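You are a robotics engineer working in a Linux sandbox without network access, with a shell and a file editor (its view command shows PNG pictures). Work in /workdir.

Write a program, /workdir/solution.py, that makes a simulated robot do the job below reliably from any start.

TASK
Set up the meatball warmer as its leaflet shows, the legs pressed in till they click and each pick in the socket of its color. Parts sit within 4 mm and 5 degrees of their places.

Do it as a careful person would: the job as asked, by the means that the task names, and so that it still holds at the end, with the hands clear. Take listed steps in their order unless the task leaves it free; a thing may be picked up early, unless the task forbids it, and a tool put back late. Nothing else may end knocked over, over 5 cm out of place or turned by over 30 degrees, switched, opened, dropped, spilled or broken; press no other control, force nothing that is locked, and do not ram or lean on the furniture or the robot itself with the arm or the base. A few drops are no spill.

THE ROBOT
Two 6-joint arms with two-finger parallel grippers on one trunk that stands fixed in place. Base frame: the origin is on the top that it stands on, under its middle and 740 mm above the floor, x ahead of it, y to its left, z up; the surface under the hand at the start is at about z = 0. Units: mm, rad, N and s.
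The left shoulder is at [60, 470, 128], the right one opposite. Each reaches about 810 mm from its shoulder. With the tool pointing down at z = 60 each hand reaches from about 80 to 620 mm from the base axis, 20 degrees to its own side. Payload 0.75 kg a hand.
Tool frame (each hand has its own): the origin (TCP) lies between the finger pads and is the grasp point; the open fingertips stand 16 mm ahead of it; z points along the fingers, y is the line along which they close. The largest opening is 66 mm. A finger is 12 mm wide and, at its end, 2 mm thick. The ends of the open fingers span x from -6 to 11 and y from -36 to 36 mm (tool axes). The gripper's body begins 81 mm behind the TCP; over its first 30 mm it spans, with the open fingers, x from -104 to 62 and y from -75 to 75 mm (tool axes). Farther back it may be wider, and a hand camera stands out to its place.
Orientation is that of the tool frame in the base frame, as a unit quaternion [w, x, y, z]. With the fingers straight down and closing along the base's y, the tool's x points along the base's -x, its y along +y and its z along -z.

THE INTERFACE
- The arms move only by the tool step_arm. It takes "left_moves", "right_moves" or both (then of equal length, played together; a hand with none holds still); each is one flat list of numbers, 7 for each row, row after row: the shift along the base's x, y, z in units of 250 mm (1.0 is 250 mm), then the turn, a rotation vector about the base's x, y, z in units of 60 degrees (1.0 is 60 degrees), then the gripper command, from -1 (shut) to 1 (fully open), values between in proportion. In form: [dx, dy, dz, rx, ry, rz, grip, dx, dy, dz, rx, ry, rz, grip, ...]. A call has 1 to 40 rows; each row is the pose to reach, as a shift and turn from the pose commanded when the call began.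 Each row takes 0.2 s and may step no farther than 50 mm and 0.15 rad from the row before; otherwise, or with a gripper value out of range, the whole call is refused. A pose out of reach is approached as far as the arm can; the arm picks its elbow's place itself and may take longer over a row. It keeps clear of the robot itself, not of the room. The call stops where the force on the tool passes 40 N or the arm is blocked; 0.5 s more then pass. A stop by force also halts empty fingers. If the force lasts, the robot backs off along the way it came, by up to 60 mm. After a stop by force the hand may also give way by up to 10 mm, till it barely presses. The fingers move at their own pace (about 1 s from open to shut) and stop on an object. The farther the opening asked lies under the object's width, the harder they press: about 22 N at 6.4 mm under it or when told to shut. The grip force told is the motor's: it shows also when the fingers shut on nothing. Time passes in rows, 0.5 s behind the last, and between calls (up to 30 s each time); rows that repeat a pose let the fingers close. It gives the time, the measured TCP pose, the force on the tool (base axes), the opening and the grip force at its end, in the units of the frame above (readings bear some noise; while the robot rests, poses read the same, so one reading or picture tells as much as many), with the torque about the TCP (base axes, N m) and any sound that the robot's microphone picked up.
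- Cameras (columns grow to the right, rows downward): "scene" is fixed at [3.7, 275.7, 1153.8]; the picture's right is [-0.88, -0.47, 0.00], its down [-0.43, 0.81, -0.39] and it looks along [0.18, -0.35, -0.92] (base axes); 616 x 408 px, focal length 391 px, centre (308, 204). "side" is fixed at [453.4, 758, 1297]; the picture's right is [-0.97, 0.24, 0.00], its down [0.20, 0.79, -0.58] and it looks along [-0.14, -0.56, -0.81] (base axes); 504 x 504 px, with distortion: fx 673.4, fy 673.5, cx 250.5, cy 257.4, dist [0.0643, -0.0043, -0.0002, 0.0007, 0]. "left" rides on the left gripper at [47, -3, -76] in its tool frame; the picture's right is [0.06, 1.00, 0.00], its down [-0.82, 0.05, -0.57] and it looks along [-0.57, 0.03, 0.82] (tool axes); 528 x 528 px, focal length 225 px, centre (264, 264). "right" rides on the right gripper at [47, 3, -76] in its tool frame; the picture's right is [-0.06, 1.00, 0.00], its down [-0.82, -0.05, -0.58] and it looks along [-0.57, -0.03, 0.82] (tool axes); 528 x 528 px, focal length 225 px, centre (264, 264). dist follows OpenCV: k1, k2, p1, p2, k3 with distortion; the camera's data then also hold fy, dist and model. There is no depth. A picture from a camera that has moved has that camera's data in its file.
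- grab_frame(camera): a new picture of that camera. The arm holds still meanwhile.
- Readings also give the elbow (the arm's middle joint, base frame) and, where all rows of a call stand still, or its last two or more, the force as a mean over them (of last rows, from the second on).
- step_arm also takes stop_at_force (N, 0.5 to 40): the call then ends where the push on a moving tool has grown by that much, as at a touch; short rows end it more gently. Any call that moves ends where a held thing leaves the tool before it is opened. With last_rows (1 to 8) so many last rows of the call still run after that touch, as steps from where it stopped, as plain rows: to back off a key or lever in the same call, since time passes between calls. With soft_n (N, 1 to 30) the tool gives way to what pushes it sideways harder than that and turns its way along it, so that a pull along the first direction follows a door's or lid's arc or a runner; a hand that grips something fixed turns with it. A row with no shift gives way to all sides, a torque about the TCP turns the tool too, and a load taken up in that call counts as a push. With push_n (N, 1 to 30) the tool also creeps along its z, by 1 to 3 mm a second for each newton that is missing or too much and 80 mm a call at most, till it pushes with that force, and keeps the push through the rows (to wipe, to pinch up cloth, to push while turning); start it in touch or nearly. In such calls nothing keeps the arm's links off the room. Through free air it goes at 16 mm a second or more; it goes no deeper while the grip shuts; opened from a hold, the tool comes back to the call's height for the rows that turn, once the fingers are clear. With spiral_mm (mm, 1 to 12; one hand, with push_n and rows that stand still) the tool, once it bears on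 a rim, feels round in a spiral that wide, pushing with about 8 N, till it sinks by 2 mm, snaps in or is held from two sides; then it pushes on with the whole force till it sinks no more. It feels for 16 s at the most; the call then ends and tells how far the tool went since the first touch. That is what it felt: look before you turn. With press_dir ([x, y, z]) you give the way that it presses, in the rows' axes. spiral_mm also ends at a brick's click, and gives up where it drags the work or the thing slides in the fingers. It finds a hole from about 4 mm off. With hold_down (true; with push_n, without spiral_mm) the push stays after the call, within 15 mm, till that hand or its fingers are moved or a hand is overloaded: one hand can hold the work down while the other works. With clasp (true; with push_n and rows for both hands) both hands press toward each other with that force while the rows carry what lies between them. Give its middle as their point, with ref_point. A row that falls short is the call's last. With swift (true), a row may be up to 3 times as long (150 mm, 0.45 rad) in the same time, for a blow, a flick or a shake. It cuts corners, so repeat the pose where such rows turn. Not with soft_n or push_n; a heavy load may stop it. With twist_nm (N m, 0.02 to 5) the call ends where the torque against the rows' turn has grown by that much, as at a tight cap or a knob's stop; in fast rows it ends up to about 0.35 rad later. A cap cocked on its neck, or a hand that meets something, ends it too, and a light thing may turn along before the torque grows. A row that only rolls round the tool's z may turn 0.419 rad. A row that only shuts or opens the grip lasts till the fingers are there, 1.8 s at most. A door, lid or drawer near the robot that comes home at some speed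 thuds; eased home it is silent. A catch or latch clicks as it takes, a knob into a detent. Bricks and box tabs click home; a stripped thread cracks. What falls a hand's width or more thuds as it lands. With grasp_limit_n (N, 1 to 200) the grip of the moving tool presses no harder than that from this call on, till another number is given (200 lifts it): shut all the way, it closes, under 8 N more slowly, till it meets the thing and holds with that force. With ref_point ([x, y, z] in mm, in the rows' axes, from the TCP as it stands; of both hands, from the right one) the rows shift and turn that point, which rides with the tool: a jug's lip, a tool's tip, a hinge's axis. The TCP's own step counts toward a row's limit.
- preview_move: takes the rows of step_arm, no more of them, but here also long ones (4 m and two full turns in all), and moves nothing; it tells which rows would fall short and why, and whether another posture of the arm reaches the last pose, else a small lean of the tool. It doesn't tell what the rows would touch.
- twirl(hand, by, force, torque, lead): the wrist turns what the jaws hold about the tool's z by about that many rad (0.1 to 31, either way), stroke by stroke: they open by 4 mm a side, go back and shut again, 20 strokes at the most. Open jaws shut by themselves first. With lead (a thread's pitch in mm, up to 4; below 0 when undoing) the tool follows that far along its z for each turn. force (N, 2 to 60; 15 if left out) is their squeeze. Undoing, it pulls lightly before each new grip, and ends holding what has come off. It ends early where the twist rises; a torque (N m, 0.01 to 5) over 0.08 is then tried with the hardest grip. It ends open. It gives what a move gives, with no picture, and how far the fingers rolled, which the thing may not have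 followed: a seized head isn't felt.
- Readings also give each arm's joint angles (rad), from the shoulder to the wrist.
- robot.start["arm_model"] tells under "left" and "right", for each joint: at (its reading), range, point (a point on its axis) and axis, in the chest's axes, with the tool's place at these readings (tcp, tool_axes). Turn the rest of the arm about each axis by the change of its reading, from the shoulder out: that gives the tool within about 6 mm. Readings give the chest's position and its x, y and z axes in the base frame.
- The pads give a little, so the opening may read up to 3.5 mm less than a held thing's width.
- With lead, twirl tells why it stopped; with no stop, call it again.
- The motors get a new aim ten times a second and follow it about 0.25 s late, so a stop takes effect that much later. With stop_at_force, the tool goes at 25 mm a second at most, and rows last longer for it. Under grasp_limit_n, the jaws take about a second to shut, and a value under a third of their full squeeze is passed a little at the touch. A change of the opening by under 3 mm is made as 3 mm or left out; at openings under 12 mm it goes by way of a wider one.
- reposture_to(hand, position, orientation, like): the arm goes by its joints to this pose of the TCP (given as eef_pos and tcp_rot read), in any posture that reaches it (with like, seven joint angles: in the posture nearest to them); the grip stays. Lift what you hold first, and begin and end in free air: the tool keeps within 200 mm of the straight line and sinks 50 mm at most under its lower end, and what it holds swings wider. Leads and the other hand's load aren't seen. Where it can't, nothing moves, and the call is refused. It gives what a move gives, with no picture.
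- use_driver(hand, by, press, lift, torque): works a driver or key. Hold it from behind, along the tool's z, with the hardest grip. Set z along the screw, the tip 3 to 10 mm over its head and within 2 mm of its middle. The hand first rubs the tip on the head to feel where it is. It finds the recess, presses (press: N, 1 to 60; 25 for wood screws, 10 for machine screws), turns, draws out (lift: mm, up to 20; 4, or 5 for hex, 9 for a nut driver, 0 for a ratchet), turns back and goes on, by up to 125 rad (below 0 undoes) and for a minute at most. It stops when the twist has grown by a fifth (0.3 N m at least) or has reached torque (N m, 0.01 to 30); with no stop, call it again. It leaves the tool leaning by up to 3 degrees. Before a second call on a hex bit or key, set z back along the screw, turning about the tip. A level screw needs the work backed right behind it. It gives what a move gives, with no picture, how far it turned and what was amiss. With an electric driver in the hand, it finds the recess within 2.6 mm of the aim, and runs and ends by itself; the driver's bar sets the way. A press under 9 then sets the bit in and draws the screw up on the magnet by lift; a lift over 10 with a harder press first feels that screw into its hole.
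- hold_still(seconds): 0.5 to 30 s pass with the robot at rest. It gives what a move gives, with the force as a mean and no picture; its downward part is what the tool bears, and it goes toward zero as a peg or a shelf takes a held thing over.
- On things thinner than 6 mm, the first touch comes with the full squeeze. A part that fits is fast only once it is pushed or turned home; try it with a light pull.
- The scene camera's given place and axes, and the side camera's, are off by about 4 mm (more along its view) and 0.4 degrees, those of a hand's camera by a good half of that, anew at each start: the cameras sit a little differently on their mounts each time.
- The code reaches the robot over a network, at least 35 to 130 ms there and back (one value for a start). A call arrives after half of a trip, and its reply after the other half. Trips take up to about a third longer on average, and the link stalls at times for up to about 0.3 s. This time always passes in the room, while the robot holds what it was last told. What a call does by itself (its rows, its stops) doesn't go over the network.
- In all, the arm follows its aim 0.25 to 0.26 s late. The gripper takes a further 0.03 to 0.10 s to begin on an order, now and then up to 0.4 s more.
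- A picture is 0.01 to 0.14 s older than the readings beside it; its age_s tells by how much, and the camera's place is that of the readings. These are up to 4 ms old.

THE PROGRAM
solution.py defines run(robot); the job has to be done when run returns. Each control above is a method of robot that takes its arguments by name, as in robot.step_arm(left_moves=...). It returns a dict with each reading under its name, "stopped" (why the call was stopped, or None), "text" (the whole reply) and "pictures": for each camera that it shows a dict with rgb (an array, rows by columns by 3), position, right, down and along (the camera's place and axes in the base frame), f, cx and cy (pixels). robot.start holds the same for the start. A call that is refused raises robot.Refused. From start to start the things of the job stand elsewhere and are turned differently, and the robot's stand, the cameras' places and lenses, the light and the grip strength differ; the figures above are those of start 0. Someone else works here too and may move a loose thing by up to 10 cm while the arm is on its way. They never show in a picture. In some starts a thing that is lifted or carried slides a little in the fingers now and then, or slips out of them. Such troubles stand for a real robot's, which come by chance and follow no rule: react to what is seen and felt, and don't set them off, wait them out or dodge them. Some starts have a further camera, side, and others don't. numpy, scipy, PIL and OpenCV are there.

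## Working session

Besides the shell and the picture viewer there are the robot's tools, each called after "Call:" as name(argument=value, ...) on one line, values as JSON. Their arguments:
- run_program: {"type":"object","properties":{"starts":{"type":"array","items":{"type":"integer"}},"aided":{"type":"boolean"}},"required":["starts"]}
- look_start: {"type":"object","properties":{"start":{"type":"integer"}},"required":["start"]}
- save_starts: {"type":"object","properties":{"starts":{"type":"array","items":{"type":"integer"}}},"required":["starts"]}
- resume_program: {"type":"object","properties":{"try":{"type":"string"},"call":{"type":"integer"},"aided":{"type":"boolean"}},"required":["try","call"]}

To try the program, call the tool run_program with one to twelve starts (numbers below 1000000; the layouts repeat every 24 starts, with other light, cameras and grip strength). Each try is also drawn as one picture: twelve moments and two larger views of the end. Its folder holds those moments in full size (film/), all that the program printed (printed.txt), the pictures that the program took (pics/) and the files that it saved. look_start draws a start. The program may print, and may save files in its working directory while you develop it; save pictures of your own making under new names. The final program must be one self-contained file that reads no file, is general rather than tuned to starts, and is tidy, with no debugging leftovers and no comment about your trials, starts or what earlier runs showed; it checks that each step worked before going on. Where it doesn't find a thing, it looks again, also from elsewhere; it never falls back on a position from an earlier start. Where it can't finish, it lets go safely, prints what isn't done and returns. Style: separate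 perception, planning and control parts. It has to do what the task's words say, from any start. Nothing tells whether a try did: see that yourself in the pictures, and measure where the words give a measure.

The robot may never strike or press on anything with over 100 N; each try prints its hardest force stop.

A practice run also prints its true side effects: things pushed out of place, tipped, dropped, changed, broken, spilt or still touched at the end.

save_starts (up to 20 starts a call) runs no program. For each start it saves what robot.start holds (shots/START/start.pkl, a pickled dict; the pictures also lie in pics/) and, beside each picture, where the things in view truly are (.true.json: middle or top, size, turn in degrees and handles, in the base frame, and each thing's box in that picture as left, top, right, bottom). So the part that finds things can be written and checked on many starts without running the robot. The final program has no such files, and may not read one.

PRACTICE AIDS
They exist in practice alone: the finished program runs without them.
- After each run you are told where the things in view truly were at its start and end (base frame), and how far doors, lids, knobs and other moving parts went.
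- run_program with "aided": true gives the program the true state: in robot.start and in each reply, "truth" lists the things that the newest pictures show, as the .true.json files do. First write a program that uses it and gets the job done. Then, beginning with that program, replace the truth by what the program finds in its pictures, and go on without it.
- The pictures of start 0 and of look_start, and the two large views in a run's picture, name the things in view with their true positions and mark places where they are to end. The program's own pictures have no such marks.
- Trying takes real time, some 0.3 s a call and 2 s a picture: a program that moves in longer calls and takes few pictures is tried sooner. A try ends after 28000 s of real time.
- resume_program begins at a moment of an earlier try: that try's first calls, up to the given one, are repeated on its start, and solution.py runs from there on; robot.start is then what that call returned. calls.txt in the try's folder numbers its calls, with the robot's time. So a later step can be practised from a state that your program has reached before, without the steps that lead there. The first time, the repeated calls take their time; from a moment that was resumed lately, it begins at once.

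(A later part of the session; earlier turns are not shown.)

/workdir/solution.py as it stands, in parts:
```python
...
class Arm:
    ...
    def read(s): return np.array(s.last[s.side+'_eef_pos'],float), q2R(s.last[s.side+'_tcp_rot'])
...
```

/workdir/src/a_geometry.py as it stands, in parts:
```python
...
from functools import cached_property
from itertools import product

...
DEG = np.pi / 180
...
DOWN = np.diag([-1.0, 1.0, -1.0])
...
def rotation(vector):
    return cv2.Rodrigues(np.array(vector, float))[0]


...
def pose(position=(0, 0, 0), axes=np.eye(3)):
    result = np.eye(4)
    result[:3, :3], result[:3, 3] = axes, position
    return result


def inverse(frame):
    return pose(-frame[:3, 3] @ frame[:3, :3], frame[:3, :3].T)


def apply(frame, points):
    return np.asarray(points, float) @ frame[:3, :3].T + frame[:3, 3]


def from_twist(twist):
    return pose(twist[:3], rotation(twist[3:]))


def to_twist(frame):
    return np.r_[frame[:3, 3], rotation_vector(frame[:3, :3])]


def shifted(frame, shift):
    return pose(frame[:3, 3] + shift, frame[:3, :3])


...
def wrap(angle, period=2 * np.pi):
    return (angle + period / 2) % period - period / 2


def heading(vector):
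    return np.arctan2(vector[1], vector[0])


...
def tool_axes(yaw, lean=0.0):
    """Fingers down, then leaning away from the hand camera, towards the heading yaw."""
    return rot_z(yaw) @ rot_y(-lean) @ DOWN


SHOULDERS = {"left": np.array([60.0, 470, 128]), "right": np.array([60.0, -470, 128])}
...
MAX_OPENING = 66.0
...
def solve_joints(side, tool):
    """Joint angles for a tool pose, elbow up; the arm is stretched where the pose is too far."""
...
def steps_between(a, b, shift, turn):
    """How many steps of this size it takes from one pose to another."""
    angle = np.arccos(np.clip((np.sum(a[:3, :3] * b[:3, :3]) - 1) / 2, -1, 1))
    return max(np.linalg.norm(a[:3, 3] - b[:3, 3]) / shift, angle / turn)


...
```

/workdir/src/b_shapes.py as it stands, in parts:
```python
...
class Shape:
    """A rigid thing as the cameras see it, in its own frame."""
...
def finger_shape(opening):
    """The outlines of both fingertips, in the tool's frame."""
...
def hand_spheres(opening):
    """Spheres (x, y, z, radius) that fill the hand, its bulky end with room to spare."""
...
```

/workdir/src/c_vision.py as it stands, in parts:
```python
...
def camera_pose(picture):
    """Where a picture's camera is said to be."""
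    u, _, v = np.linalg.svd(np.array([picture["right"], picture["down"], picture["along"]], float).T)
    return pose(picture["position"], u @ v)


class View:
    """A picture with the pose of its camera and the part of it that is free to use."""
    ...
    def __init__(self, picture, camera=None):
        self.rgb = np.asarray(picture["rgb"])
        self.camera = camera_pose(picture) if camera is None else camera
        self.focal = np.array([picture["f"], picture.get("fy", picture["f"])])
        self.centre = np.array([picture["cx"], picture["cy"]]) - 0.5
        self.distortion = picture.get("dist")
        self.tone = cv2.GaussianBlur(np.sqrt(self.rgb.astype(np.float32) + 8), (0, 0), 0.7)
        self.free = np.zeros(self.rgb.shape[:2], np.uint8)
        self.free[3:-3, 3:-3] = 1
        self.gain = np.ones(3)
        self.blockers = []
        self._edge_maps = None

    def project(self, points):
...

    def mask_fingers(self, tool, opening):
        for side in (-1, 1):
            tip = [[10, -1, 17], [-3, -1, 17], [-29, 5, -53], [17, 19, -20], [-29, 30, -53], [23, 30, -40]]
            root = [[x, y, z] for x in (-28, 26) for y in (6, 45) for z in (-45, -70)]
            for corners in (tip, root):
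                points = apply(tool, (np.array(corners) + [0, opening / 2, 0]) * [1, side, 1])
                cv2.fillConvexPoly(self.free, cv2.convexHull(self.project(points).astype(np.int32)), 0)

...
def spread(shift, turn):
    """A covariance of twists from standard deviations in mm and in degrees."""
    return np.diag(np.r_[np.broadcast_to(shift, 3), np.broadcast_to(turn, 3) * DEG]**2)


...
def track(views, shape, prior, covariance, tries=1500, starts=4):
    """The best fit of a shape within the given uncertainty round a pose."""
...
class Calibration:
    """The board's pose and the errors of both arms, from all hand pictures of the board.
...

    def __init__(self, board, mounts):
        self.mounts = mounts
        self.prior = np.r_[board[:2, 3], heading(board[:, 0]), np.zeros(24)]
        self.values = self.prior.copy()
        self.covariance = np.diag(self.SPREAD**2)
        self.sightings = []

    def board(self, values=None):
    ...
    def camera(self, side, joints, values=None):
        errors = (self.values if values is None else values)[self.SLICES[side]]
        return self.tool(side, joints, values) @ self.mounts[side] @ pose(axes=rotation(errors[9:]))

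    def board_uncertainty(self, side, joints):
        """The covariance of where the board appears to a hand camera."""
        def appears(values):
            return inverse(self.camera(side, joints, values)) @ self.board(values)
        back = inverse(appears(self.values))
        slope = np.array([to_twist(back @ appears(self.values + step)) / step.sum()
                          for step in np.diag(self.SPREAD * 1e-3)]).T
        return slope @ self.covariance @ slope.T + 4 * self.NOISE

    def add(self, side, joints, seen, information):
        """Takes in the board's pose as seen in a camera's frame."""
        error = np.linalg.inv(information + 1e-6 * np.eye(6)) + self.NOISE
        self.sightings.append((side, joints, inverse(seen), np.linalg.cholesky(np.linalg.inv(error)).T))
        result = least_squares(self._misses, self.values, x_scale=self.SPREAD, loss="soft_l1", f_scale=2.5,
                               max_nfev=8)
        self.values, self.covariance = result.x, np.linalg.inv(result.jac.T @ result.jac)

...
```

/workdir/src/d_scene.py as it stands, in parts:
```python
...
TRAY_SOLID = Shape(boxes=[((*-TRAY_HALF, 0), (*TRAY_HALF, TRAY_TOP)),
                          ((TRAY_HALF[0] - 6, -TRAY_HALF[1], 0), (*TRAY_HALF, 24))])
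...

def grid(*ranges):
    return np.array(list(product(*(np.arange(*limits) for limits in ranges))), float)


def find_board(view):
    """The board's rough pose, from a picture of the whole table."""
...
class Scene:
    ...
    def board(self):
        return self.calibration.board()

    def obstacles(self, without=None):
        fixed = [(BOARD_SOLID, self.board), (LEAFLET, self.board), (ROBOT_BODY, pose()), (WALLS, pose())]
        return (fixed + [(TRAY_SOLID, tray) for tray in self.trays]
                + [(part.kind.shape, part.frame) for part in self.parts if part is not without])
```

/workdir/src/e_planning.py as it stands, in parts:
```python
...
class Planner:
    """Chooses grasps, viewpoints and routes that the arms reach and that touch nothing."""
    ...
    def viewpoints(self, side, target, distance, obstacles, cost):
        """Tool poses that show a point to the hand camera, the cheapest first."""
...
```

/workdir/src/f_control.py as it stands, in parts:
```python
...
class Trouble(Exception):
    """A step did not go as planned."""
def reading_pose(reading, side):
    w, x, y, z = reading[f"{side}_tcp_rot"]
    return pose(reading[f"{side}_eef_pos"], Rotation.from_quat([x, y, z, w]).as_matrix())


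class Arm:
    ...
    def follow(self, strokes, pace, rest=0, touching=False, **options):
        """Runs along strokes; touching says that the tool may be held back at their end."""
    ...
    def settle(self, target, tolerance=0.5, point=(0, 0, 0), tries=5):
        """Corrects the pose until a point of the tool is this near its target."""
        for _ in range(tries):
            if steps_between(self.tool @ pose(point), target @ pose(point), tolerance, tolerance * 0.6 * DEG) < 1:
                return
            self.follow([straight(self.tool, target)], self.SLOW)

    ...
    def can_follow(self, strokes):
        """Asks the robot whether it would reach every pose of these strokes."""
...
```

```bash
cd /workdir; python3 - <<'E'
s=open('src/d_scene.py').read()
s=s.replace('''

def grid(''','''UNSURVEYED = Shape(boxes=[((0, -700, 0), (700, 700, 95))])


def grid(''')
s=s.replace('''        return (fixed + [(TRAY_SOLID, tray) for tray in self.trays]''','''        return (fixed + ([(TRAY_SOLID, tray) for tray in self.trays] or [(UNSURVEYED, pose())])''')
open('src/d_scene.py','w').write(s)
s=open('src/c_vision.py').read()
s=s.replace('''    def __init__(self, board, mounts):
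        self.mounts = mounts
        self.prior = np.r_[board[:2, 3], heading(board[:, 0]), np.zeros(24)]
        self.values = self.prior.copy()
        self.covariance = np.diag(self.SPREAD**2)
        self.sightings = []
''','''    def __init__(self, mounts):
        self.said_mounts, self.mounts = dict(mounts), dict(mounts)
        self.prior, self.values = np.zeros(len(self.SPREAD)), np.zeros(len(self.SPREAD))
        self.covariance = np.diag(self.SPREAD**2)
        self.sightings = []

    def expect_board(self, board):
        self.prior[:3] = self.values[:3] = *board[:2, 3], heading(board[:, 0])

    def fit_mount(self, side, pictures, readings):
        """Finds where the camera sits on the hand from the open fingers in its pictures."""
        said = from_twist(np.mean([to_twist(inverse(tool) @ camera_pose(picture))
                                   for picture, tool in zip(pictures, readings)], axis=0))
        fingers = track([View(picture, said) for picture in pictures], finger_shape(MAX_OPENING), pose(),
                        spread(3, 0.02), starts=2)
        self.said_mounts[side], self.mounts[side] = said, inverse(fingers.frame) @ said

    def view(self, side, picture, opening):
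        """A hand camera's picture at its true pose."""
        joints = solve_joints(side, camera_pose(picture) @ inverse(self.said_mounts[side]))
        view = View(picture, self.camera(side, joints))
        view.side, view.joints, view.tool = side, joints, self.tool(side, joints)
        view.mask_fingers(opening)
        return view

    def learn(self, view):
        """Looks for the board in a hand camera's view and, if it is there, learns from it."""
        fit = track([view], BOARD, self.board(), self._board_uncertainty(view.side, view.joints), tries=4000)
        if fit.score > 0.5:
            self._add(view.side, view.joints, inverse(view.camera) @ fit.frame, fit.information)
        return fit.score > 0.5
''').replace('def board_uncertainty','def _board_uncertainty').replace('def add(self','def _add(self')
s=s.replace('''    def mask_fingers(self, tool, opening):''','''    def mask_fingers(self, opening):''').replace("points = apply(tool, (np.array(corners)","points = apply(self.tool, (np.array(corners)")
s=s.replace('''        self.blockers = []
''','''        self.blockers = []
        self.side = self.joints = self.tool = None     # of the arm that carries the camera
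''')
open('src/c_vision.py','w').write(s)
E
cat > src/g_job.py <<'E'


# --------------------------------------------------------------------------------------------
# The job
# --------------------------------------------------------------------------------------------

SIDES = ("left", "right")
OUTWARD = {"left": 1, "right": -1}


class Job:
    def __init__(self, robot):
        self.robot = robot
        self.calibration = Calibration({side: inverse(reading_pose(robot.start, side))
                                        @ camera_pose(robot.start["pictures"][side]) for side in SIDES})
        self.arms = {side: Arm(robot, side, self.calibration) for side in SIDES}
        self.scene = Scene(self.calibration)
        self.planner = Planner(self.scene, self.calibration, self.arms)

    def travel(self, arm, end, rest=0):
        obstacles = self.planner.obstacles(arm.side)
        routes = self.planner.routes(arm.side, arm.tool, end, hand_spheres(arm.opening), obstacles)
        for strokes in islice(routes, 4):
            if arm.can_follow(strokes):
                return arm.follow(strokes, Arm.FAST, rest)
        raise Trouble(f"the {arm.side} arm finds no way")

    def park(self, arm):
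        self.travel(arm, pose([290, 440 * OUTWARD[arm.side], 230], DOWN))

    def visit(self, arm, tools):
        """Goes to the first of these poses that there is a way to."""
        for tool in tools[:6]:
            try:
                return self.travel(arm, tool, rest=1)
            except Trouble:
                continue
        raise Trouble(f"the {arm.side} arm finds no viewpoint")

    def look(self, arm):
        return self.calibration.view(arm.side, arm.picture(), arm.width)

    def calibrate(self, arm):
        pictures, readings = [], []
        for distance, turn, lean in ((290, 0, 15), (220, -60, 0), (200, -60, 40), (240, 0, 55), (190, 0, 20),
                                     (260, 60, 40), (200, 80, 10)):
            target = apply(self.scene.board, [0, 20 * OUTWARD[arm.side], 20])
            wanted = tool_axes(heading(target - SHOULDERS[arm.side]) + turn * DEG, lean * DEG)
            self.visit(arm, self.planner.viewpoints(
                arm.side, target, distance, self.planner.obstacles(arm.side),
                lambda tool: 3 * np.linalg.norm(tool[:3, :3] - wanted)))
            pictures.append(arm.picture())
            readings.append(reading_pose(arm.reading, arm.side))
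        self.calibration.fit_mount(arm.side, pictures, readings)
        return sum(self.calibration.learn(self.calibration.view(arm.side, picture, arm.width))
                   for picture in pictures)

    def survey(self, arm):
        views = []
        for x, y, yaw in ((420, 230, 0), (290, 220, 0), (150, 260, 60), (170, 420, 0), (290, 430, 0), (420, 430, 0)):
            wanted = tool_axes(-yaw * OUTWARD[arm.side] * DEG, 5 * DEG)
            self.visit(arm, self.planner.viewpoints(
                arm.side, np.array([x, y * OUTWARD[arm.side], 10]), 290, self.planner.obstacles(arm.side),
                lambda tool: 3 * np.linalg.norm(tool[:3, :3] - wanted)))
            views.append(self.look(arm))
        return views


def run(robot):
    job = Job(robot)
    job.calibration.expect_board(find_board(View(robot.start["pictures"]["scene"])).frame)
    for arm in job.arms.values():
        job.park(arm)
    robot.grab_frame(camera="scene")
    for arm in job.arms.values():
        print(job.calibrate(arm))
        job.survey(arm)
        job.park(arm)
    for arm in job.arms.values():
        for k, (p, yaw, lean) in enumerate((([333, -50, 120], 57, 10), ([330, 330, 110], 0, 0), ([333, 0, 150], 90, 50))):
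            o = OUTWARD[arm.side]
            t = pose([p[0], p[1] * o if k else p[1], p[2]], tool_axes(-o * yaw * DEG, lean * DEG + 0.3 * (o > 0 and k == 0)))
            job.travel(arm, t)
            arm.settle(t)
            for d in ([3, 0, 0], [3, -2, 0], [2, -2, -10], [2, -2, -20], [0, 0, -18]):
                arm.settle(shifted(t, d))
        job.park(arm)
E
sed -i 's/from itertools import product/from itertools import islice, product/' src/a_geometry.py
cat > wrap.py <<'E'


# ---- development wrapper ----
import pickle as _pk, time as _time, traceback as _tb
_TRACE=[]
_NOW={'clock':0,'n':0,'truth':None}
np.set_printoptions(suppress=True,linewidth=200,precision=1)
def trace(*a):
    _TRACE.append('%4d %6.1f '%(_NOW['n'],_NOW['clock'])+' '.join(('%.2f'%x if isinstance(x,float) else str(x)) for x in a))
    if _NOW.get('echo'): print(_TRACE[-1])
def _tw(f): return to_twist(f)/np.r_[1,1,1,DEG,DEG,DEG]
def _pack(r):
    r=dict(r)
    if r.get('pictures'): r['pictures']={k:dict(p,rgb=cv2.imencode('.png',np.asarray(p['rgb']))[1]) for k,p in r['pictures'].items()}
    return r
class _Rec:
    def __init__(s,robot): s._r=robot; s.start=robot.start; s.Refused=robot.Refused; s.log=[('start',{},_pack(robot.start))]; _NOW['truth']=robot.start.get('truth')
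    def __getattr__(s,name):
        def call(**kw):
            _NOW['n']+=1
            try: r=getattr(s._r,name)(**kw)
            except s.Refused as e: s.log.append((name,kw,{'refused':str(e)})); trace('REFUSED',name,str(e)[:200]); raise
            s.log.append((name,kw,_pack(r))); _NOW['clock']=r.get('clock',_NOW['clock'])
            if name=='grab_frame' and r.get('truth'): _NOW['truth']=r['truth']
            if name!='grab_frame':
                extra=[l for l in r['text'].split('\n') if not l.startswith(('clock','left_','right_','chest','left joints','right joints','every row'))]
                if extra: trace(name,'|'.join(extra)[:260])
            return r
        return call
def _hook(owner,name,after):
    if not hasattr(owner,name): return
    f=getattr(owner,name)
    def g(*a,**k):
        n=_NOW['n']
        try: r=f(*a,**k)
        except Trouble as e: trace('TROUBLE in',name,e); raise
        after(r,_NOW['n']-n,*a,**k); return r
    setattr(owner,name,g)
exec(_HOOKS)
_run=run
def run(robot):
    rec=_Rec(robot); t=_time.time()
    try: _run(rec)
    except Exception: trace(_tb.format_exc()); print(_tb.format_exc()[-700:])
    finally:
        if not _NOW.get('echo'):
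            trace('end; real',_time.time()-t,'cpu',_time.process_time())
            open('trace.txt','w').write('\n'.join(_TRACE)+'\n'); _pk.dump(rec.log,open('log.pkl','wb'))
E
cat > hooks.py <<'E'
_hook(Arm,'settle',lambda r,n,s,t,*a,**k: trace('  settle',s.side,n,s.tool[:3,3]-t[:3,3],_tw(inverse(t)@s.tool)[3:]))
_hook(Job,'calibrate',lambda r,n,s,a: trace('calibrated',a.side,r,s.calibration.values[:2],s.calibration.values[s.calibration.SLICES[a.side]][:6]/DEG,s.calibration.mounts[a.side][:3,3]-s.calibration.said_mounts[a.side][:3,3]))
_hook(Job,'travel',lambda r,n,s,a,e,*x,**k: None)
E
cat > build.py <<'E'
import glob,sys
s=''.join(open(f).read() for f in sorted(glob.glob('/workdir/src/[a-z]_*.py')))
if '--dev' in sys.argv: s+='\n_HOOKS='+repr(open('/workdir/hooks.py').read())+open('/workdir/wrap.py').read()
open('/workdir/solution.py','w').write(s); compile(s,'solution.py','exec'); print(len(s.split('\n')),'lines')
E
cat > fake.py <<'E'
"""kinematics-only stand-in robot: checks that the planning code runs"""
import pickle,numpy as np
exec(open('/workdir/solution.py').read())
class Fake:
    class Refused(Exception): pass
    def __init__(s,k=0):
        s.start=pickle.load(open(f'/workdir/shots/{k}/start.pkl','rb')); s.T={a:reading_pose(s.start,a) for a in SIDES}; s.w={a:66 for a in SIDES}; s.t=0
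        s.m={a:inverse(s.T[a])@camera_pose(s.start['pictures'][a]) for a in SIDES}
    def reading(s):
        r=dict(stopped=None,text='clock',clock=s.t)
        for a in SIDES:
            x,y,z,w=Rotation.from_matrix(s.T[a][:3,:3]).as_quat(); r.update({a+'_eef_pos':s.T[a][:3,3],a+'_tcp_rot':[w,x,y,z],a+'_width':s.w[a]})
        return r
    def preview_move(s,**k): return dict(text='every row is in reach')
    def step_arm(s,**k):
        for a in SIDES:
            if a+'_moves' in k:
                R=np.reshape(k[a+'_moves'],(-1,7)); assert len(R)<=40; T0=p=s.T[a]
                for r in R:
                    T=pose(T0[:3,3]+r[:3]*250,rotation(r[3:6]*60*DEG)@T0[:3,:3]); assert steps_between(p,T,50,.15)<1; p=T
                s.T[a]=T; s.w[a]=33*(r[6]+1); s.t+=.2*len(R)+.5
        return s.reading()
    def grab_frame(s,camera):
        p=dict(s.start['pictures'][camera])
        if camera in SIDES: C=s.T[camera]@s.m[camera]; p.update(position=C[:3,3],right=C[:3,0],down=C[:3,1],along=C[:3,2]); print('   pic',camera,s.T[camera][:3,3],s.T[camera][:3,2],solve_joints(camera,s.T[camera]),round(s.t))
        return dict(pictures={camera:p})
if __name__=='__main__':
    _NOW['echo']=1; Calibration.learn=lambda s,v:1; Calibration.fit_mount=lambda *a:0
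    run(Fake(3))
E
python3 build.py --dev; time python3 fake.py | head -70
```

```text
1065 lines
   pic left [334.7  -4.9 228.8] [ 0.1 -0.2 -1. ] [-1.   0.5  0.8  0.   1.5  0. ] 13
   pic left [376.4   6.1 157.6] [-0.3 -0.4 -0.9] [-0.8  0.6  0.9 -0.5  1.4  1.3] 17
   pic left [365.7  -5.1 136.7] [-0.3 -0.4 -0.9] [-0.8  0.7  1.  -0.5  1.4  1.3] 18
   pic left [301.5  52.9 167.5] [ 0.4 -0.6 -0.7] [-1.   0.   2.  -0.   0.3  0. ] 21
   pic left [350.7 -34.7 127.2] [ 0.1 -0.2 -1. ] [-1.   0.7  0.9  0.   1.3  0. ] 23
   pic left [325.7 -16.9 219.6] [ 0.2 -0.2 -1. ] [-1.1  0.6  0.8  0.1  1.5 -0.6] 25
   pic left [343.7 -34.2 129.9] [ 0.2  0.  -1. ] [-1.1  0.8  0.6  0.2  1.6 -1.1] 27
  26   27.3 calibrated left 7 [346.8 -55. ] [0. 0. 0. 0. 0. 0.] [0. 0. 0.]
7
  26   27.3 TROUBLE in travel the left arm finds no way
   pic left [383.2 239.5 228.1] [ 0.3 -0.  -1. ] [-0.7 -0.   1.6  0.2  1.3 -0.7] 31
   pic left [308.3 226.4 221.9] [-0. -0. -1.] [-0.8 -0.   1.6 -0.   1.5 -1. ] 33
   pic left [162.8 243.7 220.7] [ 0.  0. -1.] [-1.2 -0.4  2.   0.   1.5  0. ] 37
   pic left [189.  424.  221.3] [-0. -0. -1.] [-0.3 -0.8  2.2 -0.   1.7 -0.4] 41
   pic left [316.  430.  225.8] [ 0.  0. -1.] [-0.2 -0.3  1.9  0.   1.5  0. ] 43
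   pic left [439.5 430.7 221.8] [-0. -0. -1.] [-0.1  0.1  1.5 -0.   1.6  0. ] 45
   pic right [ 330.8 -101.7  231.7] [ 0.2  0.2 -1. ] [ 0.9  0.2  1.4 -0.   1.3 -0. ] 51
   pic right [374.5 -81.8 162.3] [-0.  0. -1.] [0.9 0.5 1.1 0.  1.6 1. ] 54
   pic right [307.8 -73.9 151.2] [ 0.5 -0.  -0.9] [ 1.2  0.3  1.6 -0.5  1.2  1.5] 57
   pic right [ 292.2 -156.2  152.4] [ 0.4  0.6 -0.7] [ 0.9 -0.3  2.3 -0.1  0.3  0.1] 60
   pic right [350.1 -73.5 132.2] [ 0.1  0.2 -1. ] [ 0.9  0.3  1.5  0.   1.1 -0. ] 62
   pic right [ 395.3 -178.7  167.9] [-0.3  0.6 -0.7] [ 0.4  0.3  1.6  0.8  1.4 -1.8] 66
   pic right [348.5 -74.  146.3] [-0.2  0.1 -1. ] [ 0.8  0.5  1.2  0.3  1.5 -1.7] 69
  67   68.5 calibrated right 7 [346.8 -55. ] [0. 0. 0. 0. 0. 0.] [0. 0. 0.]
7
   pic right [ 385.7 -237.4  233.2] [ 0.3  0.  -1. ] [ 0.7 -0.   1.6 -0.2  1.3  0.7] 75
   pic right [ 307.3 -226.2  217.4] [-0.  0. -1.] [ 0.8 -0.   1.6  0.   1.5  1. ] 77
   pic right [ 161.9 -242.1  221.4] [ 0. -0. -1.] [ 1.2 -0.4  2.  -0.   1.5 -0. ] 82
   pic right [ 190.4 -422.8  221.9] [-0.  0. -1.] [ 0.3 -0.7  2.2  0.   1.7  0.4] 86
   pic right [ 317.1 -428.4  226.4] [ 0. -0. -1.] [ 0.2 -0.3  1.9 -0.   1.5 -0. ] 87
   pic right [ 440.6 -429.2  222.4] [-0.  0. -1.] [ 0.1  0.1  1.5  0.   1.6 -0. ] 89
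  94  105.6   settle left 5 [ 0.3 -0.  17.5] [ 0.2 -1.7 -0.1]
  99  112.5   settle left 5 [  2.8  -1.2 -12.7] [-0.   1.3 -0. ]
 104  119.0   settle left 5 [-2.6  0.9 12.9] [ 0.  -1.3  0. ]
 109  127.7   settle left 5 [  1.5   0.8 -17.6] [-0.1  1.7 -0. ]
 114  135.6   settle left 5 [-1.2 -1.6 17.7] [ 0.1 -1.7  0. ]
 119  143.9   settle left 5 [  1.4   1.1 -17.5] [-0.1  1.7 -0. ]
 126  152.7   settle left 5 [ 0.  0. -0.] [-0.  -0.   0.3]
 131  157.0   settle left 5 [ 3.  -1.5  8.9] [ 0.6 -1.2 -0.3]
 136  162.5   settle left 5 [-3.5  0.1 -9.4] [-0.6  1.3  0.3]
 141  167.0   settle left 5 [1.5 1.9 5.3] [ 0.2 -1.  -0.1]
 146  172.1   settle left 5 [-1.5 -1.8 -5.3] [-0.2  1.   0.2]
 151  176.8   settle left 5 [0.5 2.4 5.2] [ 0.  -0.7  0.2]
 158  188.2   settle left 5 [ 0.6  4.3 10.7] [-0.9 -0.8  0.3]
 163  194.7   settle left 5 [  1.7  -2.9 -11.1] [ 0.7  0.9 -0.2]
 168  201.2   settle left 5 [-3.9  1.3 11.3] [-0.5 -1.   0.1]
 173  209.1   settle left 5 [  2.4   0.5 -16. ] [ 0.5  1.3 -0.7]
 178  216.0   settle left 5 [-2.  -1.1 16.1] [-0.5 -1.3  1. ]
 183  223.5   settle left 5 [  2.4   0.6 -15.9] [ 0.5  1.3 -1.3]
 192  240.6   settle right 5 [-2.8 -2.4  9.5] [-0.3 -0.8  0.4]
 197  247.1   settle right 5 [ 4.1  0.3 -9.7] [ 0.3  1.2 -0.2]
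 202  253.6   settle right 5 [-4.  -0.1  9.7] [-0.3 -1.2  0.2]
 207  261.3   settle right 5 [  2.5  -1.7 -13.9] [ 0.3  1.6 -0.2]
 212  268.2   settle right 5 [-2.1  2.3 14.1] [-0.3 -1.6  0.2]
 217  274.7   settle right 5 [ 2.1  1.3 -9.7] [ 0.3  1.2 -0.1]
 224  283.3   settle right 5 [2.8 1.9 8.8] [-0.4 -1.3 -0.4]
 229  288.8   settle right 5 [-2.6 -1.8 -9.3] [0.4 1.4 0. ]
 234  294.3   settle right 5 [3.4 0.7 9.2] [-0.4 -1.4  0.1]
 239  301.2   settle right 5 [-4.1  0.6 -9.2] [ 0.4  1.4 -0.5]
 244  305.7   settle right 5 [ 1.6 -1.8  5.2] [-0.2 -1.   0.4]
 249  310.2   settle right 5 [ 1.5  3.4 -1.4] [ 0.   0.6 -0.1]
 256  319.0   settle right 5 [ 2.2 -1.2  0. ] [0.2 0.  0.5]
 261  322.5   settle right 5 [ 0.1 -0.4 -0.5] [ 0.   0.2 -0.6]
 266  328.4   settle right 5 [-1.8 -2.6 11.2] [ 0.7 -0.9 -0.2]
 271  336.3   settle right 5 [ -1.3   1.8 -15.9] [-0.9  1.3  0.7]
 276  343.2   settle right 5 [ 1.9 -1.2 16. ] [ 0.9 -1.3 -0.7]
 281  349.9   settle right 5 [  0.7   4.  -10.9] [-0.5  0.9  0.4]
real	0m4.443s
user	0m4.170s
sys	0m0.454s
```

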